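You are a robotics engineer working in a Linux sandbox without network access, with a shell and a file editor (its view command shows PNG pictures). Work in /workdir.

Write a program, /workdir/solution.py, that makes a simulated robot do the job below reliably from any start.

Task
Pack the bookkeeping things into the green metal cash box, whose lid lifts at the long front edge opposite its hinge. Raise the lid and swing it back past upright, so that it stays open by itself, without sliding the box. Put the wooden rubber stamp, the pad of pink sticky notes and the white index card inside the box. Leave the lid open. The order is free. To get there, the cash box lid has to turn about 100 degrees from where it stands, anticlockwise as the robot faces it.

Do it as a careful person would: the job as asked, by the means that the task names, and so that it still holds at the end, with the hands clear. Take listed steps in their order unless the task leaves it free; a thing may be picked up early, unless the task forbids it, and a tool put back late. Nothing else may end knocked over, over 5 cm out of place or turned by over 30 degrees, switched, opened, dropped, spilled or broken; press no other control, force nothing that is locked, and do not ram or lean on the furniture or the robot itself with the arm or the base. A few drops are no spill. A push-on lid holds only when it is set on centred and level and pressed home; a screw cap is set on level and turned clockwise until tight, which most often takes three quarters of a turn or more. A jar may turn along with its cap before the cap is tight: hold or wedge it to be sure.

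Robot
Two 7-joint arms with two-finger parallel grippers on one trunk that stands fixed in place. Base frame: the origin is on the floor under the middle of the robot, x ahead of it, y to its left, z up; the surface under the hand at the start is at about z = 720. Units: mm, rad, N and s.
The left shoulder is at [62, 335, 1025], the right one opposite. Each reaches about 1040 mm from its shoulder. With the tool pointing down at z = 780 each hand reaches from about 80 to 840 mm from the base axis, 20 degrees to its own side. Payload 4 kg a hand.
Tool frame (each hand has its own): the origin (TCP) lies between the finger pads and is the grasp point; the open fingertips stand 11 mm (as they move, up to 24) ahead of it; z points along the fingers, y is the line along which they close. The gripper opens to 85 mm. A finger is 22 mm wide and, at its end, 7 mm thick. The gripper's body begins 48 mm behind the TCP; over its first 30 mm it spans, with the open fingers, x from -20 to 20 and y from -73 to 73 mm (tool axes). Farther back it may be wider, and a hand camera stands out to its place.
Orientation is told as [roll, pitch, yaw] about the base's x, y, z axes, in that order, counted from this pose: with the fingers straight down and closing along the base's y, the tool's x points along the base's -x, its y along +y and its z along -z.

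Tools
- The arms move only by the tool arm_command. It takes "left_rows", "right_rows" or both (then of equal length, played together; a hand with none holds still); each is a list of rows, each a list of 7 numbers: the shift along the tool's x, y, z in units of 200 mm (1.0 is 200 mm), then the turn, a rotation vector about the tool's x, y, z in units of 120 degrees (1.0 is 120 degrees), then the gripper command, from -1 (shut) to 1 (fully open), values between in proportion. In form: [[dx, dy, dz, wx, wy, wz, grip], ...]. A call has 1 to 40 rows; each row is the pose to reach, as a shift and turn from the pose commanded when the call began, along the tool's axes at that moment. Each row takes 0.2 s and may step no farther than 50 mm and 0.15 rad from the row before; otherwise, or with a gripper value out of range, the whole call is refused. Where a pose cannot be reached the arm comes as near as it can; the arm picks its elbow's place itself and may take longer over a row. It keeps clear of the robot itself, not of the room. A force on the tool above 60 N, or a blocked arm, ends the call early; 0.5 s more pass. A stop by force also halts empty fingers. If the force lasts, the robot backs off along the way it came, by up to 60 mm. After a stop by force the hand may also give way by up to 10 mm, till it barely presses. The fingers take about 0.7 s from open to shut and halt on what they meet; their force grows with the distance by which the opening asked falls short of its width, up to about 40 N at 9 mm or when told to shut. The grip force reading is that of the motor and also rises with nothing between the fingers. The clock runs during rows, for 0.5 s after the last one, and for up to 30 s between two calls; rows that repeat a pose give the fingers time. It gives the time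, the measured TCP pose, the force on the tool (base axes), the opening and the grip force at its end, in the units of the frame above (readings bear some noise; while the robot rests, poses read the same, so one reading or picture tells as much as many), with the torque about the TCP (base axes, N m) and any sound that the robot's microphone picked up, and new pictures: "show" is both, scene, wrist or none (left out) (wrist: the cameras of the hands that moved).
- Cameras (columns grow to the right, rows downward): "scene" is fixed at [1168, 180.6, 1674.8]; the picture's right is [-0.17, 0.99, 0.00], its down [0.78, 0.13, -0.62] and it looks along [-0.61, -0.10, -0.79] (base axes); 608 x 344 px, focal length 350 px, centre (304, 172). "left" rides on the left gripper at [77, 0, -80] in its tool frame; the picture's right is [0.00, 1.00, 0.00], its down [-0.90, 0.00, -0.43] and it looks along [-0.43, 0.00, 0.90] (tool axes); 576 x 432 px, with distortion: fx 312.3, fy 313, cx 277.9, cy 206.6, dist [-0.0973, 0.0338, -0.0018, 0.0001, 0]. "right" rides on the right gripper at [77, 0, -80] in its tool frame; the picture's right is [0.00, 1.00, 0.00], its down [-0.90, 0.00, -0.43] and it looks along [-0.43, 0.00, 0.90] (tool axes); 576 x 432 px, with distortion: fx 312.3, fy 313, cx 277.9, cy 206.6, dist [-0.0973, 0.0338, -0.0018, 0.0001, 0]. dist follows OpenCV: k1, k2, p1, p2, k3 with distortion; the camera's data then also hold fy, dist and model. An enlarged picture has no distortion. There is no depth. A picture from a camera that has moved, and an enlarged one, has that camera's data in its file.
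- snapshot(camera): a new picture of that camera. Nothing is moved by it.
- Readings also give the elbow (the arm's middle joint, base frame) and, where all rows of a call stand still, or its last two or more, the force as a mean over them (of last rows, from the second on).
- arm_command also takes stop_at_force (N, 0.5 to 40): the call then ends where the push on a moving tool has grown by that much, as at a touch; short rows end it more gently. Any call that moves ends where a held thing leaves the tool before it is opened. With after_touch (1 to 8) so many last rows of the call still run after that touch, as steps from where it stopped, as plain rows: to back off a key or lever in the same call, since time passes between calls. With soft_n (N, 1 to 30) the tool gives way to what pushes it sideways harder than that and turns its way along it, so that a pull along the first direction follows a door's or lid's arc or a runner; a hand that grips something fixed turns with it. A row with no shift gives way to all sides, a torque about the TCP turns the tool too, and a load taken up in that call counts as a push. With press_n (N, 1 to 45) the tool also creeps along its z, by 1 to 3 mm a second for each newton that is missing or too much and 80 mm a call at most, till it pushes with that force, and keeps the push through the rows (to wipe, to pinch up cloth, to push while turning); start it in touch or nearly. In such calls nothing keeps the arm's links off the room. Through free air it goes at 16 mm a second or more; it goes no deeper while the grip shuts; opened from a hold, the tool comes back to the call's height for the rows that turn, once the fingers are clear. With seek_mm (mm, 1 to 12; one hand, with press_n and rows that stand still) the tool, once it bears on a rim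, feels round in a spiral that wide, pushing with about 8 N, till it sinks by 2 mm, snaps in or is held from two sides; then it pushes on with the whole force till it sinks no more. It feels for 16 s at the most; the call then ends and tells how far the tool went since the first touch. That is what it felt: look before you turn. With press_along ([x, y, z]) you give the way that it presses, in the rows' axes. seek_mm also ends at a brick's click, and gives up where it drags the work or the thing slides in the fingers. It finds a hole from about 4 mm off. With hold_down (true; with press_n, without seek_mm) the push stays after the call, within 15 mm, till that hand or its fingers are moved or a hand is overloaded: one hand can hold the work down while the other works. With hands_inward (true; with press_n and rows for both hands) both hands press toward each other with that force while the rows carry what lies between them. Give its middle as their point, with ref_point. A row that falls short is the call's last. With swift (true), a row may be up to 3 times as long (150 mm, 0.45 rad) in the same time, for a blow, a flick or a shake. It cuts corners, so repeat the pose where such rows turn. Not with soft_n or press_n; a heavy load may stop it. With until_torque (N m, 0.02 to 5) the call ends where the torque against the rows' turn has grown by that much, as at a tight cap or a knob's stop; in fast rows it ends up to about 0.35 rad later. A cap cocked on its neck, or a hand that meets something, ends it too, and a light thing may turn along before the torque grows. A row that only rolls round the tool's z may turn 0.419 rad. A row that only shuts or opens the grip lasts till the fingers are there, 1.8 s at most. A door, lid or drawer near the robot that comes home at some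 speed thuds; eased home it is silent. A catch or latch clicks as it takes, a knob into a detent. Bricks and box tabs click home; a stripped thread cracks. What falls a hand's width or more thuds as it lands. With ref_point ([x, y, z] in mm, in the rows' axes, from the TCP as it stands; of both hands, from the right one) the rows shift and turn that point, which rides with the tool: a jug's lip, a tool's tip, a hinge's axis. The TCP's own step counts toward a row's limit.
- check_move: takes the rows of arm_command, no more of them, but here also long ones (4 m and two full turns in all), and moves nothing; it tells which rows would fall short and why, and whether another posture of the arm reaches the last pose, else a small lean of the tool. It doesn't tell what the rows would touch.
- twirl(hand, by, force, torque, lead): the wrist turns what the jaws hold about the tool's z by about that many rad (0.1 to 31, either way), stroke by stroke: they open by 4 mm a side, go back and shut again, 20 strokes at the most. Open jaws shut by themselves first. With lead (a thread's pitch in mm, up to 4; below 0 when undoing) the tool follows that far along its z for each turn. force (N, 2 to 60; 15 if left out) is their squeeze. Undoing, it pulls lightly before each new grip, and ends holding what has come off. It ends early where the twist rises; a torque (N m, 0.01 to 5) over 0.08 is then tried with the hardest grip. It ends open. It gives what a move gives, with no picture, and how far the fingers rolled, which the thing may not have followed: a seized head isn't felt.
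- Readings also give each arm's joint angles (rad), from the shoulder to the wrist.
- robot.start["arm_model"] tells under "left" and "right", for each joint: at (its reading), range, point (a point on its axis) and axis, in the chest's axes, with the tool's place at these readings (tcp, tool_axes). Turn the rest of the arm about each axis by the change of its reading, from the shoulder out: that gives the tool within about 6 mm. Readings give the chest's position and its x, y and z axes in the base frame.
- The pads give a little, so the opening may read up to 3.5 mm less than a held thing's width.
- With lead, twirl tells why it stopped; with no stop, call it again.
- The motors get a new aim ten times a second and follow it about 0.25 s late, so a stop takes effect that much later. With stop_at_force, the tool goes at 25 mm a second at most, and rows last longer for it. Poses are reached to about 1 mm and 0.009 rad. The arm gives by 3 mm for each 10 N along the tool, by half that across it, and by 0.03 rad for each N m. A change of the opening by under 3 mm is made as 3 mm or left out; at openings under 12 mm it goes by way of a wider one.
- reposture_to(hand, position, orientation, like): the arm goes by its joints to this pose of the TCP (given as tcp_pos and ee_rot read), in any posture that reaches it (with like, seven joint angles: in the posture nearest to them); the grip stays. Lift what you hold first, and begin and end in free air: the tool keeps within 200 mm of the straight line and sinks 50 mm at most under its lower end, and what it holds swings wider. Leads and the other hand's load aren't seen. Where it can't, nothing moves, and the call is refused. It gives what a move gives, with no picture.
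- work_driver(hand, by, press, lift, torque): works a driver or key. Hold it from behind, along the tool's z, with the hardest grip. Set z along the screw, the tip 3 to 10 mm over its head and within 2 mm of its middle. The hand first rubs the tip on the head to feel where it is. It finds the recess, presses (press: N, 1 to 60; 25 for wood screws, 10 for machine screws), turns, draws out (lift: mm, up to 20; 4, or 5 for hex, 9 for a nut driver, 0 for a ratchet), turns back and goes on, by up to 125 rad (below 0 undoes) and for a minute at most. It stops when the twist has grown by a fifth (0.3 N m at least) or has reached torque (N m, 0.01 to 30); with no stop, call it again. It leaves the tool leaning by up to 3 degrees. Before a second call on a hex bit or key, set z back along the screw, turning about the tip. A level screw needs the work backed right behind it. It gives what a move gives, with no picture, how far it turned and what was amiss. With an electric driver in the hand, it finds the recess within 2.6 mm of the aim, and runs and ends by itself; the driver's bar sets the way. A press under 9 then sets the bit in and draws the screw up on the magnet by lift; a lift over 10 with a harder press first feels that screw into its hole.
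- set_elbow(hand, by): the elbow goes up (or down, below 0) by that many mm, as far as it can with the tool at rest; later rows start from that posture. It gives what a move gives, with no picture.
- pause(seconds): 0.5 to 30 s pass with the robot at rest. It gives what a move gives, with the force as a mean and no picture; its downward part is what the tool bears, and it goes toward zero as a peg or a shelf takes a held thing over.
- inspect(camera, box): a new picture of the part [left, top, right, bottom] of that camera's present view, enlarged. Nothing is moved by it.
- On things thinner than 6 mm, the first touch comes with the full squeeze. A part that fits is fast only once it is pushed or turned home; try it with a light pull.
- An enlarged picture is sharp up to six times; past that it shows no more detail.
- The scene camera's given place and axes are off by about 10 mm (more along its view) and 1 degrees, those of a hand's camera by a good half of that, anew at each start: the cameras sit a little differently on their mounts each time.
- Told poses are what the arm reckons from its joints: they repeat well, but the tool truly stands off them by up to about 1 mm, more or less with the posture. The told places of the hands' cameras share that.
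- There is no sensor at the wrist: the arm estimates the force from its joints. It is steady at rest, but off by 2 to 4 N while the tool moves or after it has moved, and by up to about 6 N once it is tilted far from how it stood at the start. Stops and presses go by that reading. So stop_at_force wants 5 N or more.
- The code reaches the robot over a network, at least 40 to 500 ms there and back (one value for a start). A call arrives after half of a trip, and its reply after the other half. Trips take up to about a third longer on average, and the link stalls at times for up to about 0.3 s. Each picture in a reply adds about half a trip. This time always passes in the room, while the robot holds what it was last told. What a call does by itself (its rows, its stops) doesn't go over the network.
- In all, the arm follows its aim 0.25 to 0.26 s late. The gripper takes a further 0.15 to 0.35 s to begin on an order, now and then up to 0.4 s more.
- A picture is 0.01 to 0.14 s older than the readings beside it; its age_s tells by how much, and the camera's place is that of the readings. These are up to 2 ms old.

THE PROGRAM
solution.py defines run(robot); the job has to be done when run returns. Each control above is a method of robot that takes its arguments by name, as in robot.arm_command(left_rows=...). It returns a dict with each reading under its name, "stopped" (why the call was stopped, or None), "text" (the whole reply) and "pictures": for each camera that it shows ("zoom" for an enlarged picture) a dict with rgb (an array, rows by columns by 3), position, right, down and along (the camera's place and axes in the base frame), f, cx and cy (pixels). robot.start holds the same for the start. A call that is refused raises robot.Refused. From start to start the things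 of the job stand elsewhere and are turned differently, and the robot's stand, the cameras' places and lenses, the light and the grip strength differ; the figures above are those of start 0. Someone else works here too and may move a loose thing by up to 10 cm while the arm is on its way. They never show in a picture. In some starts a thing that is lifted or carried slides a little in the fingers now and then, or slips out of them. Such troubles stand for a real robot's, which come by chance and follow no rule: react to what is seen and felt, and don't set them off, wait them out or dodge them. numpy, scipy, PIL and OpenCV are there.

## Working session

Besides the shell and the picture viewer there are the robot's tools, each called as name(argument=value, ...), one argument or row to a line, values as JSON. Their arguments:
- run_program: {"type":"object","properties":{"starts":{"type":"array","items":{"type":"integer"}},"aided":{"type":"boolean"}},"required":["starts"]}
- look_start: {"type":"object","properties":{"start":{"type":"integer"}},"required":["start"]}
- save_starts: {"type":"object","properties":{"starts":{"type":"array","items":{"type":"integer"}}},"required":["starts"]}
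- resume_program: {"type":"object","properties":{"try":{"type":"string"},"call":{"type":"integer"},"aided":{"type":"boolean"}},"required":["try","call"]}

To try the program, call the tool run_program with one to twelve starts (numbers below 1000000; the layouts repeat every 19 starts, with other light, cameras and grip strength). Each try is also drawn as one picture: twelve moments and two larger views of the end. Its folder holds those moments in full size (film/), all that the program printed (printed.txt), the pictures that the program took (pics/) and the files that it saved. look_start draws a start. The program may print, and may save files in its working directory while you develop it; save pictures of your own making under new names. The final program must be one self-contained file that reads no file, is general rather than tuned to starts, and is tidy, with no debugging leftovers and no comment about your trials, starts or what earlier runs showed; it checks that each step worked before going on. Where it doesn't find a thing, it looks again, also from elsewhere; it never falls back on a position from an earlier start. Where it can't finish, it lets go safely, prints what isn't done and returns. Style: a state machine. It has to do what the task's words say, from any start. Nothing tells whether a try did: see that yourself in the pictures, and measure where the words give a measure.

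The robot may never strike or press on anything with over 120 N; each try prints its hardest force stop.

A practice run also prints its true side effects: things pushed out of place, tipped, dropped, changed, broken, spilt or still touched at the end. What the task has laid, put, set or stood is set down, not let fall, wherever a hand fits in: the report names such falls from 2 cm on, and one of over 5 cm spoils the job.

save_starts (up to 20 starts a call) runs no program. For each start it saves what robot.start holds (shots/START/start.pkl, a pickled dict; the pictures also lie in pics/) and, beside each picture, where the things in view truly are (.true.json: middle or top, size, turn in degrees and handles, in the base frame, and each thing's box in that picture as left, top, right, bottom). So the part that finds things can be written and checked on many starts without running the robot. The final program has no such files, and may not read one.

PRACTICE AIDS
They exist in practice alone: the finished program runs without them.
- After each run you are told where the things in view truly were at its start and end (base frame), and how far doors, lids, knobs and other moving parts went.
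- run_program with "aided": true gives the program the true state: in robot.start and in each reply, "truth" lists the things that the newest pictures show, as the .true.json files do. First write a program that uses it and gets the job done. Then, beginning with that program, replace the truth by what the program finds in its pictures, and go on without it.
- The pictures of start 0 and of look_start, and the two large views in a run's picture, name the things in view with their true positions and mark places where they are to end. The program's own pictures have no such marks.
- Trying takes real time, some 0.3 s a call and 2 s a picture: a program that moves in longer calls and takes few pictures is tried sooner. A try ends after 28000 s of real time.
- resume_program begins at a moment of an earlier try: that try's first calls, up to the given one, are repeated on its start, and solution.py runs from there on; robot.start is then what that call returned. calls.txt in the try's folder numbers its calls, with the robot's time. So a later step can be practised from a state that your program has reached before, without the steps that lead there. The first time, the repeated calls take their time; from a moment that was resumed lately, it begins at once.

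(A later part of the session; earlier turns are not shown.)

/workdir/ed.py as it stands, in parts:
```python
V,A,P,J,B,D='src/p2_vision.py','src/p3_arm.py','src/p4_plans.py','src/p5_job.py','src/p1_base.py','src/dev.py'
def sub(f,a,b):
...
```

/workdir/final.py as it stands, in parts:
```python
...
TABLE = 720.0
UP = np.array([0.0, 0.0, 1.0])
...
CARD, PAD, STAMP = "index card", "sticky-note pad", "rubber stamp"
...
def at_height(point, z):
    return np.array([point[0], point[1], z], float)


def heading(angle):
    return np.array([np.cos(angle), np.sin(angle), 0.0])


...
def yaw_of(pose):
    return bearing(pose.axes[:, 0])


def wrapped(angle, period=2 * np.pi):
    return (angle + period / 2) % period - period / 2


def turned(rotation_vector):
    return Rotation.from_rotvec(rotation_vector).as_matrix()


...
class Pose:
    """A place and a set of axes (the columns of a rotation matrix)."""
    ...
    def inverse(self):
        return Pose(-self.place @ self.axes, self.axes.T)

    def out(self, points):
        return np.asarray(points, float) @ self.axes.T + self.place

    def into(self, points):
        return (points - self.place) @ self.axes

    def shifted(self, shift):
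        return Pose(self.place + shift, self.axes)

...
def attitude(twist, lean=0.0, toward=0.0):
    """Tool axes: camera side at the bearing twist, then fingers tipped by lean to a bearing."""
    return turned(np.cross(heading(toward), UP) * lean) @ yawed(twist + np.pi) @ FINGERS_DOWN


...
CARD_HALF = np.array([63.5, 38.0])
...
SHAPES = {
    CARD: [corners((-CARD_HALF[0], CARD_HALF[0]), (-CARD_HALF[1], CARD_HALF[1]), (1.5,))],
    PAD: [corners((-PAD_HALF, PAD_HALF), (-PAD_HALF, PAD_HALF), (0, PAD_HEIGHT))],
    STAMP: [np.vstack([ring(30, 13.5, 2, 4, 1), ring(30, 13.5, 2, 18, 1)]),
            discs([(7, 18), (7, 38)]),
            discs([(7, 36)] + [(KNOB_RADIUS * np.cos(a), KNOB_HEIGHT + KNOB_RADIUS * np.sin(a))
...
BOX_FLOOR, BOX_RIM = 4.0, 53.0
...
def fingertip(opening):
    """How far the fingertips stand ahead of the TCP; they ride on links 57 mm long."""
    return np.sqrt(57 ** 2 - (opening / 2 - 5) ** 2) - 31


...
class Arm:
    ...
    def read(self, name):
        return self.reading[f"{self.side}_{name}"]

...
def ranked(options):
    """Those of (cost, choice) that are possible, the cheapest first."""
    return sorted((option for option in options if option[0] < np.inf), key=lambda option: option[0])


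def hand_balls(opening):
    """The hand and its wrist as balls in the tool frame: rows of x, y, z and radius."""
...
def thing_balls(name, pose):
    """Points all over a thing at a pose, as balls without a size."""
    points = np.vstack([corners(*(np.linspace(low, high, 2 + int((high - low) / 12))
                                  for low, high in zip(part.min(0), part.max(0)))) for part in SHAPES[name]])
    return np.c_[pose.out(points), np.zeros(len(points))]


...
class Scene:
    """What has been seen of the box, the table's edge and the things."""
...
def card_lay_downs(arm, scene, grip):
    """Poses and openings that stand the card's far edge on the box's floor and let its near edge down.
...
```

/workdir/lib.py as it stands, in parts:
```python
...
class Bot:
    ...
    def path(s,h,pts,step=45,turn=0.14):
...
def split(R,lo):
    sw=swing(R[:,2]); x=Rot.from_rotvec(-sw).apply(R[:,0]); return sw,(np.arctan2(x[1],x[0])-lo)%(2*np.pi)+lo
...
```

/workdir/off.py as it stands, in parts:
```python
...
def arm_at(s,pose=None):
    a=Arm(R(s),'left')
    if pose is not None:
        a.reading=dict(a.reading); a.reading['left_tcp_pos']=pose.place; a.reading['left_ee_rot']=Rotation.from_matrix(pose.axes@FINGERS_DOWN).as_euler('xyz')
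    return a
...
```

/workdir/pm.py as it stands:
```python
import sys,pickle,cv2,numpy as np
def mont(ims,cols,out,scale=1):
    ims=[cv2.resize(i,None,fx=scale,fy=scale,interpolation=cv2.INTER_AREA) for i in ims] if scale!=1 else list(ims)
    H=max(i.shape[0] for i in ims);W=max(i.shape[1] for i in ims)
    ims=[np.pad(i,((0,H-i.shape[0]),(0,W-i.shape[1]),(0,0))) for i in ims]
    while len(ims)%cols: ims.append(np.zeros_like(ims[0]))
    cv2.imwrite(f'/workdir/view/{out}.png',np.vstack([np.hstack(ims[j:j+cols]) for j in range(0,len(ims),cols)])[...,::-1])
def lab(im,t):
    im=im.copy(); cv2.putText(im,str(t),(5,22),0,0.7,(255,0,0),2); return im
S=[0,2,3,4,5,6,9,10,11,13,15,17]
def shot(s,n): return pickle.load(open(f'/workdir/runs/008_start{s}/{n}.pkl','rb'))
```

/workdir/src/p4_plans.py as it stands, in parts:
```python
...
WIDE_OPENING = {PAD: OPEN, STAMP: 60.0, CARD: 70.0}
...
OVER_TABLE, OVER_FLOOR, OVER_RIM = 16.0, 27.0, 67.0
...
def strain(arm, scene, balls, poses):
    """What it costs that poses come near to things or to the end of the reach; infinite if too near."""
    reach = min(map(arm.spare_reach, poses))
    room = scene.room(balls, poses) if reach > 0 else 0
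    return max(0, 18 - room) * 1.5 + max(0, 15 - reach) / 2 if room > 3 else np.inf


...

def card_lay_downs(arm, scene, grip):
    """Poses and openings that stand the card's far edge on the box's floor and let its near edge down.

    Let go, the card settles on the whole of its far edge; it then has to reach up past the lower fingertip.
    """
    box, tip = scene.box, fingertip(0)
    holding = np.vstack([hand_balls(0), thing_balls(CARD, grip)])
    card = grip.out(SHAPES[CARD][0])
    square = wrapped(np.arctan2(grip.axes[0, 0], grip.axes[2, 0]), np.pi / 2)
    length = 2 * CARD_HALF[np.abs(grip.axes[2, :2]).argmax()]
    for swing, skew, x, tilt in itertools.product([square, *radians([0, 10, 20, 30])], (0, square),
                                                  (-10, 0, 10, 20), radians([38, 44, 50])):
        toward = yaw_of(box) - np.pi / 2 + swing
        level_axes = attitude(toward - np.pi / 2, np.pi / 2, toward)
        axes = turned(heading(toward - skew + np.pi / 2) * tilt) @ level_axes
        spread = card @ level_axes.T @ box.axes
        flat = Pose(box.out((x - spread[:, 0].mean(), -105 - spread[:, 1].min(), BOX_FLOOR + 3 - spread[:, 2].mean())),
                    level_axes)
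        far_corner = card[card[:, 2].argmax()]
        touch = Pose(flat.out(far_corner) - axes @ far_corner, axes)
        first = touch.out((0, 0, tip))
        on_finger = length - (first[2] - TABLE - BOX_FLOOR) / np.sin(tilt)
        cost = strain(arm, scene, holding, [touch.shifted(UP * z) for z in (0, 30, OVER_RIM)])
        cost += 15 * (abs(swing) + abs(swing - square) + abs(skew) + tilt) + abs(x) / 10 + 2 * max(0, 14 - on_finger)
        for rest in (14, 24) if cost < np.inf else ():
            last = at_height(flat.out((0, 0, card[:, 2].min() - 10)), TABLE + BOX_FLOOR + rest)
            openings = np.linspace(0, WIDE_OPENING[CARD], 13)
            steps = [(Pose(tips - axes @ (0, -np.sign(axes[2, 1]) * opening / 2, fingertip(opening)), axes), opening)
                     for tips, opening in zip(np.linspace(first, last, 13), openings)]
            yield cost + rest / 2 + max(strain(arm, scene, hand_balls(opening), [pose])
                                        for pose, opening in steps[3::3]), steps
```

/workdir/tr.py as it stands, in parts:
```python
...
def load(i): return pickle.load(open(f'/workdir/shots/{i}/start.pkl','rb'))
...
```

```bash
cd /workdir; sed -n 158,193p runs/050_start141/log.txt | cut -c1-330; ls runs/050_start141/pics | tail -30; ls runs/050_start141/film; grep -n "STATE lay_card" runs/050_start144/log.txt | cut -c1-20
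```

```text
      see_sheet index card [(1.0, array([351.5,  40. , 720. ,  48.3]), 1.0), (0.71, array([304.1, -11.6, 720. ,  46.7]), 1.0), (0.61, array([307.4, -50.1, 720. , 135.4]), 1.0)]
      see_table_edge  [341.1  50.3 720.  135.4]
STATE pinch_card index card | box [ 520.  -186.3  720.    45.2] 105.0 edge [341.1  50.3 720.  135.4] {'rubber': array([654.6, 143.7, 720. ,  61.3]), 'sticky': array([ 519.8, -158.7,  724. ,   45.3]), 'index ': array([351.5,  40. , 720. ,  48.3])}
  #133 arm_ l n=11 t 231.9 [499.4, 266.8, 1004.0] F [-1.7, 0.0, 0.7] w 85.3 0.1 q [0.37, 0.36, 0.34, 1.56, -0.13, 1.24, 1.56]  
  #134 arm_ l n=1 t 232.8 [500.2, 265.1, 1005.2] F [0.1, 1.0, 0.3] w 85.3 0.0 q [0.38, 0.36, 0.34, 1.56, -0.13, 1.24, 1.55]  
  #135 repo l n=0 t 242.2 [599.6, 430.6, 999.9] F [-0.7, -0.1, -0.8] w 85.3 0.1 q [-0.68, 0.89, 0.16, 1.85, 1.51, -1.68, 1.16]  
  #137 arm_ l n=3 t 246.2 [599.7, 430.5, 999.9] F [-0.7, -0.2, -0.8] w 30.0 0.1 q [-0.68, 0.89, 0.16, 1.85, 1.51, -1.68, 1.16]  
  #138 arm_ l n=10 t 248.9 [348.1, 188.9, 842.5] F [-1.8, -0.8, 0.3] w 30.0 0.1 q [-0.46, 1.28, 0.1, 2.09, 2.06, -1.56, 1.82]  
  #139 arm_ l n=1 t 249.8 [350.8, 188.9, 841.8] F [-2.6, -1.1, -1.0] w 30.0 0.0 q [-0.45, 1.27, 0.1, 2.09, 2.05, -1.55, 1.8]  
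  #140 arm_ l n=3 t 251.2 [348.9, 189.2, 722.2] F [-2.1, 1.0, -0.4] w 30.0 0.0 q [-0.46, 1.58, 0.08, 1.85, 2.03, -1.52, 1.86]  
  #141 arm_ l n=20 stop_at t 255.9 [350.0, 109.7, 721.4] F [-1.8, 0.8, -0.7] w 30.0 0.1 q [-0.34, 1.6, -0.04, 1.94, 1.86, -1.4, 1.94]  
  #142 arm_ l n=3 t 257.8 [349.8, 109.3, 721.6] F [-2.0, -0.1, -0.9] w 2.3 35.2 q [-0.34, 1.6, -0.04, 1.94, 1.86, -1.4, 1.94]  
  #143 arm_ l n=3 t 259.4 [349.7, 109.2, 744.3] F [-2.9, 0.3, -1.8] w 2.3 35.7 q [-0.35, 1.55, -0.04, 1.98, 1.87, -1.41, 1.93]  
  #144 arm_ l n=5 t 261.2 [392.7, 67.4, 801.8] F [-3.0, 0.1, -2.4] w 2.3 35.8 q [-0.09, 1.02, -0.04, 2.21, 1.59, -1.1, 1.66]  
STATE lay_card index card | box [ 520.  -186.3  720.    45.2] 105.0 edge [341.1  50.3 720.  135.4] {'rubber': array([654.6, 143.7, 720. ,  61.3]), 'sticky': array([ 519.8, -158.7,  724. ,   45.3]), 'index ': array([351.5,  40. , 720. ,  48.3])}
      carry index card len 122 z 53.0 112.0 80.0 inside 70.0 twist [-179. -116.] cpu 0.1
  #146 arm_ l n=15 t 265.5 [370.7, -37.8, 860.1] F [0.1, 0.4, 0.4] w 2.3 35.4 q [1.5, 0.53, 0.57, 2.11, 0.29, 0.2, 0.7]  
  #147 snap right [('cash box l', [612.0, -96.0, 854.0], 105.0, None), ('rubber sta', [658.0, 146.0, 759.0], -121.0, 0), ('sticky not', [519.0, -158.0, 729.0], -45.0, 0), ('index card', [402.0, -47.0, 801.0], -86.0, 61), ('cash box', [520.0, -188.0, 746.0], -45.0, 0)]
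      track_box  (0.99, array([ 521.2, -185.2,  720. ,   45.2]), 105.0)
      carry index card len 295 z 80.0 145.0 130.0 inside 113.0 twist [-116. -115.] cpu 0.6
  #149 arm_ l n=10 t 269.7 [524.7, -201.3, 902.3] F [-0.3, 0.4, 0.3] w 2.3 35.2 q [1.24, 0.76, 0.4, 1.51, 0.3, 0.33, 0.72]  
  #150 snap right [('cash box l', [612.0, -96.0, 854.0], 105.0, None), ('rubber sta', [658.0, 146.0, 759.0], -121.0, 0), ('sticky not', [519.0, -158.0, 729.0], -45.0, 0), ('index card', [564.0, -220.0, 851.0], -80.0, 50), ('cash box', [520.0, -188.0, 746.0], -45.0, 0)]
      track_held index card [-0.1 -0.  -1.   2.1]
  #151 arm_ l n=1 t 271.4 [524.2, -202.3, 901.2] F [-0.9, 2.2, 1.2] w 2.3 35.7 q [1.24, 0.77, 0.4, 1.51, 0.3, 0.33, 0.72]  
  #152 arm_ l n=14 stop_at t 274.9 [524.0, -201.7, 833.8] F [-0.6, 0.8, 0.8] w 2.3 35.6 q [1.27, 0.88, 0.45, 1.56, 0.3, 0.17, 0.65]  
  #153 arm_ l n=13 t 278.3 [482.4, -181.1, 784.0] F [-1.5, 0.1, 1.2] w 70.3 0.2 q [1.41, 0.96, 0.57, 1.72, 0.25, -0.01, 0.56]  
  #154 arm_ l n=4 t 279.8 [467.5, -175.5, 813.3] F [-0.3, 0.4, -0.8] w 70.3 0.0 q [1.44, 0.88, 0.58, 1.76, 0.26, 0.03, 0.57]  
  #155 arm_ l n=4 t 281.4 [467.8, -175.1, 880.6] F [0.3, 0.3, -0.6] w 70.3 0.0 q [1.42, 0.73, 0.55, 1.74, 0.3, 0.18, 0.61]  
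  #157 arm_ l n=25 t 287.4 [601.2, 263.9, 1006.3] F [-1.4, 0.7, 0.9] w 85.3 0.0 q [-0.52, 0.32, -0.59, 1.93, -0.35, 0.31, 2.31]  
  #158 arm_ l n=1 t 288.3 [599.2, 265.6, 1005.6] F [0.5, 0.5, 1.3] w 85.3 0.0 q [-0.55, 0.32, -0.62, 1.94, -0.37, 0.3, 2.34]  
  #159 repo l n=0 t 291.9 [500.1, 265.0, 1005.1] F [1.0, -0.5, -1.1] w 85.3 0.1 q [0.3, 0.36, 0.23, 1.55, -0.09, 1.24, 1.51]  
STATE check index card | box [ 520.  -186.3  720.    45.2] 105.0 edge [341.1  50.3 720.  135.4] {'rubber': array([654.6, 143.7, 720. ,  61.3]), 'sticky': array([ 519.8, -158.7,  724. ,   45.3]), 'index ': array([ 564.1, -218.6,  724. ,   45.2])}
  #161 arm_ l n=22 t 297.5 [527.9, -178.4, 838.1] F [0.1, 0.5, 0.1] w 85.3 0.1 q [0.94, 0.84, 0.22, 1.38, -0.3, 0.53, 0.23]  
  #162 snap left [('cash box l', [612.0, -96.0, 854.0], 105.0, None), ('rubber sta', [658.0, 146.0, 759.0], -121.0, 0), ('sticky not', [519.0, -158.0, 729.0], -45.0, 0), ('index card', [547.0, -213.0, 733.0], -57.0, 7), ('cash box', [520.0, -188.0, 746.0], -45.0, 0)]
      see_sheet index card [(0.78, array([ 546.2, -215.5,  724. ,  125.7]), 1.0)]
STATE locate rubber stamp | box [ 520.  -186.3  720.    45.2] 105.0 edge [341.1  50.3 720.  135.4] {'rubber': array([654.6, 143.7, 720. ,  61.3]), 'sticky': array([ 519.8, -158.7,  724. ,   45.3]), 'index ': array([ 546.2, -215.5,  724. ,  125.7])}
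144_left.json
144_left.png
148_left.json
148_left.png
158_left.json
158_left.png
176_right.json
176_right.png
180_right.json
180_right.png
193_left.json
193_left.png
197_left.json
197_left.png
200_left.json
200_left.png
203_left.json
203_left.png
208_left.json
208_left.png
213_right.json
213_right.png
214_left.json
214_left.png
224_left.json
224_left.png
227_left.json
227_left.png
231_right.json
231_right.png
00_0s.png
01_18s.png
02_46s.png
03_65s.png
04_88s.png
05_108s.png
06_138s.png
07_171s.png
08_204s.png
09_242s.png
10_304s.png
11_353s.png
159:STATE lay_card i
223:STATE lay_card i
228:STATE lay_card i
```

```bash
cd /workdir; awk '/STATE pinch_card/{n++} n>=2' runs/050_start144/log.txt | head -48 | cut -c1-330; echo; awk '/STATE pinch_card/{n++} n>=1' runs/049_start5001/log.txt | head -60 | cut -c1-300
```

```text
STATE pinch_card index card | box [ 519.2 -188.5  720.    44.8] 105.0 edge [389.1 102.3 720.  134.8] {'rubber': array([679.1,  49.9, 720. ,  90.3]), 'sticky': array([ 518.5, -160.5,  724. ,   44.9]), 'index ': array([400.4,  90.8, 720. ,  41. ])}
  #178 arm_ l n=9 t 325.2 [502.4, 265.4, 1004.6] F [0.9, 0.4, 0.4] w 85.2 0.1 q [0.53, 0.39, 0.57, 1.56, -0.22, 1.26, 1.64]  
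  #179 repo l n=0 t 334.8 [602.7, 429.6, 999.7] F [-2.3, 2.4, 1.1] w 85.2 0.1 q [-0.67, 0.9, 0.16, 1.84, 1.51, -1.68, 1.16]  
  #180 check stop left hand would fall short: row 2, 3 (row 2: the arm would meet the robot's body; short by 49.0 mm and 0.0 rad; another posture of the arm reaches the last pose)
  #182 arm_ l n=3 t 339.2 [602.7, 429.8, 999.6] F [-2.1, 2.1, 1.4] w 29.6 0.1 q [-0.67, 0.9, 0.16, 1.84, 1.51, -1.68, 1.15]  
  #183 arm_ l n=10 t 342.1 [340.6, 211.0, 842.0] F [-4.1, 3.7, -0.3] w 29.6 0.1 q [-0.68, 1.43, 0.15, 2.4, 1.87, -1.52, 2.28]  
  #184 arm_ l n=1 t 343.2 [340.3, 212.1, 841.0] F [-3.4, 2.9, -0.2] w 29.6 0.1 q [-0.68, 1.41, 0.16, 2.39, 1.88, -1.52, 2.24]  
  #185 arm_ l n=3 t 344.7 [340.2, 211.0, 722.9] F [-3.7, 1.7, -0.5] w 29.6 0.0 q [-0.68, 1.71, 0.12, 2.11, 1.83, -1.52, 2.26]  
  #186 arm_ l n=20 stop_at t 349.7 [373.2, 139.2, 721.7] F [-4.0, 3.5, -0.8] w 29.6 0.1 q [-0.55, 1.74, -0.06, 2.13, 1.62, -1.44, 2.3]  
  #187 arm_ l n=3 t 351.8 [373.2, 139.3, 721.7] F [-3.1, 3.4, -1.0] w 2.3 15.3 q [-0.55, 1.74, -0.06, 2.14, 1.62, -1.44, 2.29]  
  #188 arm_ l n=3 t 353.3 [373.5, 138.7, 743.5] F [-3.7, 3.2, -0.6] w 2.3 16.3 q [-0.55, 1.7, -0.07, 2.19, 1.61, -1.43, 2.31]  
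  #189 arm_ l n=5 t 355.2 [416.0, 96.0, 802.8] F [-2.0, 1.0, -0.7] w 2.3 15.9 q [-0.25, 1.12, -0.2, 2.48, 1.03, -1.15, 2.1]  
STATE lay_card index card | box [ 519.2 -188.5  720.    44.8] 105.0 edge [389.1 102.3 720.  134.8] {'rubber': array([679.1,  49.9, 720. ,  90.3]), 'sticky': array([ 518.5, -160.5,  724. ,   44.9]), 'index ': array([400.4,  90.8, 720. ,  41. ])}
TROUBLE lay_card there is no free way for the left hand
STATE recover index card | box [ 519.2 -188.5  720.    44.8] 105.0 edge [389.1 102.3 720.  134.8] {'rubber': array([679.1,  49.9, 720. ,  90.3]), 'sticky': array([ 518.5, -160.5,  724. ,   44.9]), 'index ': array([400.4,  90.8, 720. ,  41. ])}
  #190 paus l n=0 t 383.3 [416.3, 96.5, 802.4] F [-2.1, 1.1, -1.8] w 2.3 15.5 q [-0.26, 1.12, -0.2, 2.48, 1.03, -1.15, 2.1]  
  #191 arm_ l n=3 t 384.8 [415.7, 96.4, 832.1] F [-3.5, 0.5, -1.6] w 2.3 15.9 q [-0.26, 1.01, -0.23, 2.51, 1.04, -1.11, 2.03]  
STATE lay_card index card | box [ 519.2 -188.5  720.    44.8] 105.0 edge [389.1 102.3 720.  134.8] {'rubber': array([679.1,  49.9, 720. ,  90.3]), 'sticky': array([ 518.5, -160.5,  724. ,   44.9]), 'index ': array([400.4,  90.8, 720. ,  41. ])}
      carry index card len 194 z 89.0 89.0 55.0 inside 48.0 twist [-155. -124.] cpu 0.6
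  #193 arm_ l n=14 t 389.7 [379.0, -46.5, 825.0] F [-1.2, -0.4, 0.8] w 2.3 15.8 q [0.71, 0.56, -0.13, 2.17, 0.36, -0.07, 1.0]  
  #194 snap right [('cash box l', [612.0, -96.0, 854.0], 105.0, None), ('rubber sta', [679.0, 48.0, 759.0], 91.0, 0), ('sticky not', [518.0, -161.0, 729.0], 45.0, 0), ('index card', [398.0, -67.0, 776.0], -120.0, 59), ('cash box', [520.0, -187.0, 746.0], -45.0, 0)]
      track_box  (0.87, array([ 513.5, -186.5,  720. ,   44.9]), 105.0)
      carry index card len 294 z 55.0 118.0 103.0 inside 124.0 twist [-124. -125.] cpu 0.4
  #196 arm_ l n=11 t 394.5 [535.1, -211.2, 863.5] F [-2.2, 1.8, 2.2] w 2.3 15.7 q [0.74, 0.79, -0.13, 1.6, 0.4, 0.01, 0.98]  
  #197 snap right [('cash box l', [612.0, -96.0, 854.0], 105.0, None), ('rubber sta', [679.0, 48.0, 759.0], 91.0, 0), ('sticky not', [518.0, -161.0, 729.0], 45.0, 0), ('index card', [562.0, -240.0, 823.0], -119.0, 45), ('cash box', [520.0, -187.0, 746.0], -45.0, 0)]
      track_held index card [ 2.4 -0.   2.6  1. ]
  #198 arm_ l n=1 t 396.6 [533.6, -206.3, 866.2] F [-2.7, 2.1, 2.4] w 2.3 15.4 q [0.71, 0.78, -0.15, 1.63, 0.4, -0.01, 0.98]  
  #199 arm_ l n=14 stop_at t 400.3 [534.9, -207.7, 798.6] F [-1.4, 0.2, 0.7] w 2.3 15.2 q [0.77, 0.91, -0.06, 1.64, 0.38, -0.16, 0.98]  
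  #200 arm_ l n=13 t 403.8 [516.1, -188.9, 784.1] F [-2.0, -0.5, 1.7] w 69.9 0.0 q [0.81, 0.9, 0.0, 1.74, 0.35, -0.26, 0.98]  
  #201 arm_ l n=4 t 405.6 [506.1, -175.4, 811.5] F [-1.3, 1.5, 1.0] w 69.9 0.1 q [0.8, 0.82, -0.01, 1.8, 0.36, -0.24, 0.98]  
  #202 arm_ l n=4 t 407.3 [506.5, -174.7, 879.4] F [-1.1, 0.5, 0.8] w 69.9 0.0 q [0.73, 0.69, -0.11, 1.77, 0.41, -0.07, 0.96]  
  #204 arm_ l n=24 t 413.5 [603.2, 264.5, 1003.4] F [-1.5, 0.3, 1.0] w 85.2 0.1 q [-0.99, 0.81, -1.3, 1.73, 0.33, 0.63, 1.96]  
  #205 repo l n=0 t 419.0 [503.3, 264.7, 1004.7] F [0.0, 1.0, 0.4] w 85.2 0.1 q [0.29, 0.37, 0.21, 1.54, -0.08, 1.24, 1.5]  
STATE check index card | box [ 519.2 -188.5  720.    44.8] 105.0 edge [389.1 102.3 720.  134.8] {'rubber': array([679.1,  49.9, 720. ,  90.3]), 'sticky': array([ 518.5, -160.5,  724. ,   44.9]), 'index ': array([ 558.2, -236.7,  724. ,   44.8])}
  #207 arm_ l n=23 t 425.1 [524.8, -197.1, 839.7] F [-2.0, -0.4, 0.0] w 85.2 0.1 q [0.96, 0.86, 0.22, 1.33, -0.31, 0.56, 0.23]  
  #208 arm_ l n=1 t 426.3 [523.7, -197.5, 838.9] F [-1.6, -0.3, 0.5] w 85.2 0.0 q [0.96, 0.86, 0.22, 1.33, -0.31, 0.56, 0.23]  
  #209 snap left [('cash box l', [612.0, -96.0, 854.0], 105.0, None), ('rubber sta', [679.0, 48.0, 759.0], 91.0, 0), ('sticky not', [518.0, -161.0, 729.0], 45.0, 0), ('index card', [555.0, -230.0, 731.0], -121.0, 7), ('cash box', [520.0, -187.0, 746.0], -45.0, 0)]
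      see_sheet index card [(0.75, array([ 555.6, -228.7,  724. ,   58.5]), 1.0)]
STATE locate rubber stamp | box [ 519.2 -188.5  720.    44.8] 105.0 edge [389.1 102.3 720.  134.8] {'rubber': array([679.1,  49.9, 720. ,  90.3]), 'sticky': array([ 518.5, -160.5,  724. ,   44.9]), 'index ': array([ 555.6, -228.7,  724. ,   58.5])}
  #211 arm_ l n=22 t 433.9 [631.8, 72.4, 877.8] F [0.2, -0.1, -0.3] w 85.2 0.2 q [0.57, 0.66, 0.25, 1.59, -0.34, 0.51, 0.3]  
  #212 snap left [('cash box l', [612.0, -96.0, 854.0], 105.0, None), ('rubber sta', [679.0, 48.0, 759.0], 91.0, 0), ('sticky not', [518.0, -161.0, 729.0], 45.0, 0), ('index card', [555.0, -230.0, 731.0], -121.0, 7), ('cash box', [520.0, -187.0, 746.0], -45.0, 0)]
      see_solid rubber stamp [(0.94, array([679.3,  49.6, 720. , -90.3]), 1.0)]
STATE grasp rubber stamp | box [ 519.2 -188.5  720.    44.8] 105.0 edge [389.1 102.3 720.  134.8] {'sticky': array([ 518.5, -160.5,  724. ,   44.9]), 'index ': array([ 555.6, -228.7,  724. ,   58.5]), 'rubber': array([679.3,  49.6, 720. , -90.3])}
  #214 arm_ l n=5 t 439.3 [679.1, 49.1, 877.7] F [0.7, 0.7, 0.6] w 85.2 0.2 q [0.54, 1.07, 0.41, 0.65, -0.36, 1.46, -0.29]  
  #215 snap left [('cash box l', [612.0, -96.0, 854.0], 105.0, None), ('rubber sta', [679.0, 48.0, 759.0], 91.0, 0), ('sticky not', [518.0, -161.0, 729.0], 45.0, 0), ('index card', [555.0, -230.0, 731.0], -121.0, 7), ('cash box', [520.0, -187.0, 746.0], -45.0, 0)]
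      see_solid rubber stamp [(0.93, array([679. ,  49.4, 720. ,  91. ]), 1.0)]
  #217 arm_ l n=2 t 442.3 [679.0, 49.3, 833.0] F [1.5, 0.8, 0.4] w 85.2 0.1 q [0.55, 1.1, 0.4, 0.73, -0.36, 1.35, -0.27]  
  #218 snap left [('cash box l', [612.0, -96.0, 854.0], 105.0, None), ('rubber sta', [679.0, 48.0, 759.0], 91.0, 0), ('sticky not', [518.0, -161.0, 729.0], 45.0, 0), ('index card', [555.0, -230.0, 731.0], -121.0, 7), ('cash box', [520.0, -187.0, 746.0], -45.0, 0)]
awk: fatal: cannot open file `runs/049_start5001/log.txt' for reading: No such file or directory
```

```bash
cd /workdir; cat off.py; ls runs/050_start141 | head -80 | tr '\n' ' '; cat t42.py; cat rv.py
```

```text
from rv import *
class R:
    def __init__(s,n): s.start=pickle.load(open(f'/workdir/shots/{n%19}/start.pkl','rb'))
def arm_at(s,pose=None):
    a=Arm(R(s),'left')
    if pose is not None:
        a.reading=dict(a.reading); a.reading['left_tcp_pos']=pose.place; a.reading['left_ee_rot']=Rotation.from_matrix(pose.axes@FINGERS_DOWN).as_euler('xyz')
    return a
def show(p): return np.r_[p.place,np.degrees(yaw_of(p))]
calls.txt film film.png log.txt pics printed.txt solution.py v001.pkl v006.pkl v009.pkl v012.pkl v015.pkl v020.pkl v032.pkl v035.pkl v039.pkl v042.pkl v047.pkl v052.pkl v053.pkl v062.pkl v063.pkl v066.pkl v069.pkl v077.pkl v080.pkl v088.pkl v113.pkl v116.pkl v119.pkl v123.pkl v131.pkl v147.pkl v150.pkl v162.pkl v165.pkl v168.pkl v171.pkl v176.pkl v180.pkl v181.pkl v190.pkl v193.pkl v197.pkl from off import *
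from multiprocessing import Pool
BOXES=[(520,-187),(484,-223),(520,-258),(555,-152),(555,-223),(590,-188)]
edge=Pose((553,262,720),yawed(radians(135)))
def setup(b):
    a=arm_at(0); rest=Pose(a.shoulder+(440,-70,-20),attitude(radians(-90))); a=arm_at(0,rest)
    return a,Scene(Pose((*BOXES[b],720),yawed(radians(45))),LID_OPEN,edge)
def pinch(c):
    b,s,yaw=c; a,sc=setup(b)
    sc.things[CARD]=Pose(edge.out((-13,s,0)),yawed(radians(yaw)))
    r=ranked(card_pinches(a,sc))
    return (round(r[0][0]),round(np.degrees(wrapped(bearing(r[0][1].axes[:,2])-yaw_of(edge)-np.pi)))) if r else None
if __name__=='__main__':
    for b in (1,3): a,sc=setup(b); print('box',b,'in edge frame',edge.into(sc.box.place))
    S=range(-350,460,50); C=[(1,s,y) for s in S for y in (45,90,135)]
    R=Pool(2).map(pinch,C)
    for k,s in enumerate(S): print(s,edge.out((0,s,0))[:2],R[3*k:3*k+3])
import glob,os,pickle,time,sys
exec(''.join(open(f'/workdir/src/{n}.py').read()+'\n' for n in('p1_base','p2_vision','p3_arm','p4_plans')))
from pm import mont,lab
np.set_printoptions(precision=1,suppress=True,linewidth=220)
def snaps(run,s):
    d=f'/workdir/runs/{run}_start{s}'
    pk=sorted(glob.glob(d+'/v*.pkl'),key=lambda f:int(os.path.basename(f)[1:-4])); pn=sorted((f for f in glob.glob(d+'/pics/*.png') if not os.path.basename(f).startswith('000')),key=lambda f:int(os.path.basename(f).split('_')[0]))
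    return {int(os.path.basename(a)[1:-4]):(a,b) for a,b in zip(pk,pn)}
def load_view(run,s,n):
    a,b=snaps(run,s)[n]; d=pickle.load(open(a,'rb')); d['pic']['rgb']=cv2.imread(b)[...,::-1].copy(); cam=b.split('_')[-1][:-4]
    P=d['P']; P['thing']=P['thing'] and P['thing'].replace('sticky notes',PAD); f=lambda p:None if p is None else Pose(*p)
    sc=Scene(f(P['box']),P['lid'],f(P['edge']),{k.replace('sticky notes',PAD):f(v) for k,v in P['things'].items()})
    e=P['mount'].get(cam); v=View(d['pic'],np.zeros(6) if e is None else e,d['w']); v.d=d; v.cam=cam
    return v,sc
def draw(v,parts,im=None,col=(255,0,0)):
    im=v.rgb.copy() if im is None else im
    w,n=outline(v,parts)
    for p in w@v.pixels(np.vstack(parts)): cv2.circle(im,tuple(np.round(p).astype(int).tolist()),1,col,-1)
    return im
if __name__=='__main__' and sys.argv[0].endswith('rv.py'):
    cols=int(sys.argv[1]); ims=[]
    for a in sys.argv[2:]:
        run,s,ns=a.split(':')
        for n in ns.split(','): ims.append(lab(load_view(run,s,int(n))[0].rgb,f'{s}#{n}'))
    mont(ims,cols,'a',min(1,1800/cols/576))
```

```bash
cd /workdir; cat > t44.py <<'E'
from off import *
import re
# the lay-down plans of past runs
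def cases(runs):
    for run in runs:
        for d in sorted(glob.glob(f'/workdir/runs/{run}_start*')):
            if not os.path.exists(d+'/log.txt'): continue
            L=open(d+'/log.txt').read().split('\n')
            for i,l in enumerate(L):
                if 'track_held index' in l:
                    n=int(re.match(r'  #(\d+)',L[i-1])[1]); D=pickle.load(open(f'{d}/v{n:03d}.pkl','rb')); P=D['P']
                    f=lambda p:None if p is None else Pose(*p)
                    sc=Scene(f(P['box']),P['lid'],f(P['edge']),{k:f(v) for k,v in P['things'].items()})
                    yield d.split('/')[-1],sc,f(P['left']),f(P['grip'])
def descr(sc,grip,steps):
    t=steps[0][0]; c=t*grip; pts=sc.box.into(c.out(SHAPES[CARD][0]))
    return f'centre {c.place[2]-724:.0f} tilt {np.degrees(np.arccos(abs(c.axes[2,2]))):.0f} cornersz {np.sort(pts[:,2]-4).round()} grip {grip.inverse().place[:2].round()} sq {np.degrees(wrapped(np.arctan2(grip.axes[0,0],grip.axes[2,0]),np.pi)):.0f} lastz {steps[-1][0].place[2]-724:.0f}'
if __name__=='__main__':
    for name,sc,left,grip in cases(sys.argv[1].split(',')):
        a=arm_at(0,left); r=ranked(card_lay_downs(a,sc,grip))
        print(name,round(r[0][0]),descr(sc,grip,r[0][1]))
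E
python3 t44.py 044,045,046,047,048,050
```

```text
044_start103 43 centre 25 tilt 38 cornersz [ 3.  3. 50. 50.] grip [-50.  40.] sq -85 lastz 52
044_start105 59 centre 31 tilt 50 cornersz [ 3.  3. 61. 61.] grip [-1. 52.] sq -89 lastz 60
044_start106 35 centre 27 tilt 38 cornersz [ 3.  7. 50. 53.] grip [-45.  40.] sq -87 lastz 52
044_start107 57 centre 51 tilt 50 cornersz [  3.   3. 100. 100.] grip [53. 17.] sq 17 lastz 59
044_start108 56 centre 28 tilt 44 cornersz [ 3.  3. 56. 56.] grip [ 3. 51.] sq 88 lastz 61
044_start109 54 centre 31 tilt 50 cornersz [ 3.  3. 61. 61.] grip [-35.  38.] sq -73 lastz 59
044_start110 48 centre 51 tilt 50 cornersz [  3.   3. 100. 100.] grip [58. -4.] sq -4 lastz 60
044_start111 60 centre 59 tilt 50 cornersz [  3.  34.  86. 116.] grip [43. 27.] sq 32 lastz 60
044_start112 51 centre 31 tilt 50 cornersz [ 3.  3. 61. 61.] grip [-34.  38.] sq -75 lastz 59
044_start113 45 centre 52 tilt 50 cornersz [  3.   5. 100. 102.] grip [54.  1.] sq 2 lastz 60
044_start114 64 centre 58 tilt 50 cornersz [  3.  43.  74. 114.] grip [34. 36.] sq 43 lastz 60
044_start115 45 centre 51 tilt 50 cornersz [  3.   4. 100. 101.] grip [51.  1.] sq 1 lastz 60
045_start116 46 centre 52 tilt 50 cornersz [  3.   5. 100. 102.] grip [51.  2.] sq 2 lastz 60
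045_start117 46 centre 52 tilt 50 cornersz [  3.   5. 100. 102.] grip [56. -1.] sq -2 lastz 60
045_start118 45 centre 26 tilt 38 cornersz [ 3.  6. 49. 52.] grip [32. 39.] sq 88 lastz 62
045_start119 59 centre 59 tilt 50 cornersz [  3.  30.  89. 116.] grip [46. 25.] sq 28 lastz 60
045_start120 45 centre 31 tilt 49 cornersz [ 3.  4. 61. 61.] grip [41. 39.] sq -90 lastz 60
045_start121 63 centre 58 tilt 50 cornersz [  3.  40.  78. 115.] grip [45. 37.] sq 39 lastz 60
045_start122 45 centre 51 tilt 50 cornersz [  3.   5. 100. 102.] grip [62. -1.] sq -2 lastz 60
045_start123 44 centre 29 tilt 44 cornersz [ 3.  4. 56. 57.] grip [36. 40.] sq 89 lastz 61
045_start124 51 centre 28 tilt 44 cornersz [ 3.  3. 56. 56.] grip [-18.  49.] sq -89 lastz 61
045_start125 32 centre 25 tilt 38 cornersz [ 3.  4. 49. 50.] grip [-43.  39.] sq 88 lastz 52
045_start126 59 centre 59 tilt 50 cornersz [  3.  33.  86. 116.] grip [42. 26.] sq 31 lastz 60
045_start127 60 centre 31 tilt 50 cornersz [ 3.  3. 61. 61.] grip [ 8. 50.] sq 82 lastz 60
046_start128 60 centre 28 tilt 44 cornersz [ 3.  3. 56. 56.] grip [-34.  40.] sq -69 lastz 60
046_start129 48 centre 51 tilt 50 cornersz [  3.   3. 100. 100.] grip [57. -4.] sq -5 lastz 60
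046_start130 59 centre 59 tilt 50 cornersz [  3.  33.  86. 116.] grip [45. 27.] sq 31 lastz 60
046_start131 50 centre 31 tilt 50 cornersz [ 3.  3. 61. 61.] grip [-34.  39.] sq -75 lastz 59
046_start132 45 centre 52 tilt 50 cornersz [  3.   5. 100. 102.] grip [57.  1.] sq 2 lastz 60
046_start133 64 centre 57 tilt 50 cornersz [  3.  43.  73. 113.] grip [36. 37.] sq 44 lastz 60
046_start134 45 centre 51 tilt 49 cornersz [  3.   5. 100. 101.] grip [51.  1.] sq 1 lastz 60
046_start135 46 centre 52 tilt 50 cornersz [  3.   5. 100. 102.] grip [51.  2.] sq 2 lastz 60
046_start136 45 centre 51 tilt 50 cornersz [  3.   4. 100. 101.] grip [53. -1.] sq -1 lastz 60
046_start137 44 centre 26 tilt 38 cornersz [ 3.  5. 50. 52.] grip [36. 39.] sq 89 lastz 62
046_start138 59 centre 59 tilt 50 cornersz [  3.  30.  90. 116.] grip [45. 24.] sq 27 lastz 60
046_start139 44 centre 32 tilt 50 cornersz [ 3.  4. 61. 62.] grip [40. 41.] sq -90 lastz 60
047_start20140 45 centre 52 tilt 50 cornersz [  3.   5. 100. 102.] grip [65.  1.] sq 2 lastz 60
047_start20141 45 centre 52 tilt 50 cornersz [  3.   5. 100. 102.] grip [51.  2.] sq 2 lastz 60
047_start20142 45 centre 52 tilt 50 cornersz [  3.   5. 100. 102.] grip [52.  1.] sq 2 lastz 60
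047_start20143 45 centre 51 tilt 50 cornersz [  3.   4. 100. 102.] grip [55. -0.] sq -1 lastz 60
047_start20144 47 centre 33 tilt 50 cornersz [ 3.  7. 61. 65.] grip [42. 38.] sq 88 lastz 60
047_start20145 59 centre 59 tilt 50 cornersz [  3.  34.  86. 116.] grip [43. 29.] sq 31 lastz 60
047_start20146 47 centre 28 tilt 44 cornersz [ 3.  3. 56. 56.] grip [47. 40.] sq -84 lastz 61
047_start20147 61 centre 59 tilt 50 cornersz [  4.  36.  84. 116.] grip [50. 33.] sq 34 lastz 60
047_start20148 33 centre 26 tilt 38 cornersz [ 3.  5. 49. 52.] grip [-44.  40.] sq -89 lastz 52
047_start20149 46 centre 31 tilt 50 cornersz [ 3.  3. 61. 61.] grip [43. 39.] sq -89 lastz 60
047_start20150 54 centre 31 tilt 50 cornersz [ 3.  3. 61. 61.] grip [-10.  50.] sq -88 lastz 60
047_start20151 34 centre 28 tilt 43 cornersz [ 3.  3. 56. 56.] grip [-47.  40.] sq 87 lastz 51
048_start30152 46 centre 52 tilt 50 cornersz [  3.   5. 100. 102.] grip [56.  1.] sq 2 lastz 60
048_start30153 64 centre 58 tilt 50 cornersz [  3.  42.  75. 114.] grip [34. 34.] sq 43 lastz 60
048_start30154 46 centre 52 tilt 50 cornersz [  3.   5. 100. 102.] grip [48.  1.] sq 2 lastz 60
048_start30155 53 centre 51 tilt 50 cornersz [  3.   3. 100. 100.] grip [ 50. -12.] sq -12 lastz 60
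048_start30156 46 centre 52 tilt 50 cornersz [  3.   5. 100. 102.] grip [55.  3.] sq 2 lastz 60
048_start30157 46 centre 30 tilt 44 cornersz [ 3.  6. 56. 59.] grip [41. 39.] sq 88 lastz 61
048_start30158 59 centre 59 tilt 50 cornersz [  3.  29.  90. 116.] grip [45. 24.] sq 27 lastz 60
048_start30159 48 centre 28 tilt 44 cornersz [ 3.  3. 56. 56.] grip [47. 40.] sq -84 lastz 61
048_start30160 61 centre 59 tilt 50 cornersz [  3.  35.  84. 116.] grip [51. 33.] sq 34 lastz 60
048_start30161 57 centre 28 tilt 44 cornersz [ 3.  3. 56. 56.] grip [-38.  39.] sq -73 lastz 51
048_start30162 45 centre 32 tilt 50 cornersz [ 3.  4. 61. 62.] grip [40. 39.] sq 89 lastz 60
048_start30163 54 centre 31 tilt 50 cornersz [ 3.  3. 61. 61.] grip [-3. 50.] sq -89 lastz 60
050_start140 61 centre 59 tilt 50 cornersz [  3.  36.  84. 116.] grip [50. 33.] sq 34 lastz 60
050_start141 78 centre 58 tilt 49 cornersz [  4.  43.  75. 114.] grip [51. 47.] sq 42 lastz 60
050_start142 62 centre 57 tilt 50 cornersz [  3.  44.  72. 113.] grip [49. 40.] sq 45 lastz 60
050_start143 43 centre 31 tilt 50 cornersz [ 3.  3. 61. 61.] grip [-35.  40.] sq -81 lastz 60
050_start144 86 centre 31 tilt 50 cornersz [ 3.  3. 61. 61.] grip [11. 54.] sq 74 lastz 59
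050_start145 59 centre 59 tilt 50 cornersz [  3.  33.  86. 116.] grip [44. 27.] sq 31 lastz 60
050_start146 85 centre 31 tilt 50 cornersz [ 3.  3. 61. 61.] grip [19. 52.] sq 69 lastz 59
050_start147 37 centre 28 tilt 44 cornersz [ 3.  3. 56. 56.] grip [-48.  41.] sq 81 lastz 51
050_start148 52 centre 51 tilt 50 cornersz [  3.   3. 100. 100.] grip [ 50. -11.] sq -10 lastz 60
050_start149 60 centre 59 tilt 49 cornersz [  4.  34.  86. 116.] grip [43. 27.] sq 32 lastz 60
050_start150 58 centre 31 tilt 50 cornersz [ 3.  3. 61. 61.] grip [ 4. 51.] sq 88 lastz 60
050_start151 45 centre 51 tilt 50 cornersz [  3.   4. 100. 101.] grip [57. -0.] sq 1 lastz 60
```

```bash
cd /workdir; cp -r src src_bak4; python3 - <<'E'
s=open('src/p4_plans.py').read()
i=s.index('def card_lay_downs(')
s=s[:i]+'''def card_lay_downs(arm, scene, grip):
    """Poses and openings that lay the held card into the right half of the box, from its left end."""
    box, card = scene.box, grip.out(SHAPES[CARD][0])
    square = wrapped(np.arctan2(grip.axes[0, 0], grip.axes[2, 0]), np.pi / 2)
    for swing, skew, x in itertools.product([square, *radians([0, 10, 20, 30])], (0, square), (-10, 0, 10, 20)):
        toward = yaw_of(box) - np.pi / 2 + swing
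        axes = attitude(toward - np.pi / 2, np.pi / 2, toward)
        spread = card @ axes.T @ box.axes
        place = box.out((x - spread[:, 0].mean(), -105 - spread[:, 1].min(), BOX_FLOOR + 3 - spread[:, 2].mean()))
        for cost, steps in lowerings(arm, scene, grip, Pose(place, axes), heading(toward - skew + np.pi / 2)):
            yield cost + 15 * (abs(swing) + abs(swing - square) + abs(skew)) + abs(x) / 10, steps


def lowerings(arm, scene, grip, flat, pivot):
    """Steps that stand the card's far edge on the floor, best at a low tilt, and let its near edge down.

    The hand is tilted about a pivot from the pose in which it would hold the card flat. Let go, the card settles
    on the whole of its far edge; it then has to reach up past the lower fingertip.
    """
    def step(fingertip_place, tilt, opening):
        axes = turned(pivot * tilt) @ flat.axes
        lower_fingertip = (0, -np.sign(axes[2, 1]) * opening / 2, fingertip(opening))
        return Pose(fingertip_place - axes @ lower_fingertip, axes), opening

    def tightness(pose, opening):
        return strain(arm, scene, hand_balls(opening), [pose])

    holding, floor = np.vstack([hand_balls(0), thing_balls(CARD, grip)]), TABLE + BOX_FLOOR
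    card, length = grip.out(SHAPES[CARD][0]), 2 * CARD_HALF[np.abs(grip.axes[2, :2]).argmax()]
    far_corner, starts, ends = card[card[:, 2].argmax()], [], []
    for tilt in radians([26, 32, 38, 44, 50]):
        first = flat.out(far_corner) + turned(pivot * tilt) @ flat.axes @ ((0, 0, fingertip(0)) - far_corner)
        touch, _ = step(first, tilt, 0)
        on_finger, height = length - (first[2] - floor) / np.sin(tilt), (touch * grip).place[2] - floor
        cost = strain(arm, scene, holding, [touch.shifted(UP * z) for z in (0, 30, OVER_RIM)])
        starts.append((cost + 2 * max(0, 14 - on_finger) + max(0, height - 30) * 0.7, (first, tilt, 0)))
    for rest, tilt in itertools.product((14, 24), radians([38, 44, 50])):
        end = at_height(flat.out((0, 0, card[:, 2].min() - 10)), floor + rest), tilt, WIDE_OPENING[CARD]
        ends.append((tightness(*step(*end)) + rest / 2 + 15 * tilt, end))
    for (start_cost, start), (end_cost, end) in itertools.product(ranked(starts)[:3], ranked(ends)[:1]):
        steps = [step(*values) for values in zip(*(np.linspace(a, b, 13) for a, b in zip(start, end)))]
        on_the_way = max(tightness(*middle) for middle in steps[3:12:3])
        yield start_cost + end_cost + max(0, on_the_way - tightness(*steps[-1])) + 10 * abs(end[1] - start[1]), steps
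'''
open('src/p4_plans.py','w').write(s)
E
time python3 t44.py 047,048,050
```

```text
047_start20140 56 centre 42 tilt 38 cornersz [ 3.  4. 81. 82.] grip [65.  1.] sq 2 lastz 60
047_start20141 56 centre 42 tilt 38 cornersz [ 3.  5. 81. 82.] grip [51.  2.] sq 2 lastz 60
047_start20142 55 centre 42 tilt 38 cornersz [ 3.  4. 81. 82.] grip [52.  1.] sq 2 lastz 60
047_start20143 55 centre 41 tilt 38 cornersz [ 3.  4. 81. 82.] grip [55. -0.] sq -1 lastz 60
047_start20144 47 centre 30 tilt 44 cornersz [ 3.  7. 56. 59.] grip [42. 38.] sq 88 lastz 61
047_start20145 70 centre 41 tilt 32 cornersz [ 3. 24. 60. 81.] grip [43. 29.] sq 31 lastz 60
047_start20146 48 centre 28 tilt 44 cornersz [ 3.  3. 56. 56.] grip [47. 40.] sq -84 lastz 62
047_start20147 71 centre 41 tilt 32 cornersz [ 4. 26. 59. 81.] grip [50. 33.] sq 34 lastz 60
047_start20148 33 centre 26 tilt 38 cornersz [ 3.  5. 49. 52.] grip [-44.  40.] sq -89 lastz 52
047_start20149 47 centre 31 tilt 50 cornersz [ 3.  3. 61. 61.] grip [43. 39.] sq -89 lastz 61
047_start20150 55 centre 28 tilt 44 cornersz [ 3.  3. 56. 56.] grip [-10.  50.] sq -88 lastz 62
047_start20151 35 centre 28 tilt 43 cornersz [ 3.  3. 56. 56.] grip [-47.  40.] sq 87 lastz 52
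048_start30152 56 centre 42 tilt 38 cornersz [ 3.  4. 81. 83.] grip [56.  1.] sq 2 lastz 60
048_start30153 76 centre 40 tilt 32 cornersz [ 3. 30. 53. 80.] grip [34. 34.] sq 43 lastz 60
048_start30154 56 centre 42 tilt 38 cornersz [ 3.  5. 81. 83.] grip [48.  1.] sq 2 lastz 60
048_start30155 61 centre 39 tilt 32 cornersz [ 3. 11. 69. 77.] grip [ 50. -12.] sq -12 lastz 60
048_start30156 56 centre 41 tilt 38 cornersz [ 3.  3. 81. 81.] grip [55.  3.] sq 2 lastz 60
048_start30157 46 centre 30 tilt 44 cornersz [ 3.  6. 56. 59.] grip [41. 39.] sq 88 lastz 62
048_start30158 66 centre 41 tilt 32 cornersz [ 3. 21. 63. 81.] grip [45. 24.] sq 27 lastz 60
048_start30159 48 centre 28 tilt 44 cornersz [ 3.  3. 56. 56.] grip [47. 40.] sq -84 lastz 62
048_start30160 76 centre 41 tilt 32 cornersz [ 3. 25. 59. 81.] grip [51. 33.] sq 34 lastz 60
048_start30161 57 centre 28 tilt 44 cornersz [ 3.  3. 56. 56.] grip [-38.  39.] sq -73 lastz 51
048_start30162 47 centre 29 tilt 44 cornersz [ 3.  4. 56. 57.] grip [40. 39.] sq 89 lastz 62
048_start30163 55 centre 28 tilt 44 cornersz [ 3.  3. 56. 56.] grip [-3. 50.] sq -89 lastz 62
050_start140 72 centre 41 tilt 32 cornersz [ 3. 26. 59. 81.] grip [50. 33.] sq 34 lastz 60
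050_start141 92 centre 47 tilt 37 cornersz [ 4. 35. 61. 92.] grip [51. 47.] sq 42 lastz 60
050_start142 80 centre 52 tilt 44 cornersz [  3.  40.  66. 103.] grip [49. 40.] sq 45 lastz 60
050_start143 44 centre 31 tilt 50 cornersz [ 3.  3. 61. 61.] grip [-35.  40.] sq -81 lastz 60
050_start144 87 centre 28 tilt 44 cornersz [ 3.  3. 55. 56.] grip [11. 54.] sq 74 lastz 61
050_start145 70 centre 41 tilt 32 cornersz [ 3. 24. 60. 81.] grip [44. 27.] sq 31 lastz 60
050_start146 86 centre 31 tilt 50 cornersz [ 3.  3. 61. 61.] grip [19. 52.] sq 69 lastz 59
050_start147 37 centre 28 tilt 44 cornersz [ 3.  3. 56. 56.] grip [-48.  41.] sq 81 lastz 51
050_start148 61 centre 38 tilt 32 cornersz [ 3. 11. 69. 76.] grip [ 50. -11.] sq -10 lastz 60
050_start149 70 centre 41 tilt 31 cornersz [ 4. 25. 60. 81.] grip [43. 27.] sq 32 lastz 60
050_start150 58 centre 28 tilt 44 cornersz [ 3.  3. 55. 56.] grip [ 4. 51.] sq 88 lastz 62
050_start151 55 centre 41 tilt 38 cornersz [ 3.  4. 81. 82.] grip [57. -0.] sq 1 lastz 60
real	0m10.872s
user	0m10.915s
sys	0m0.079s
```

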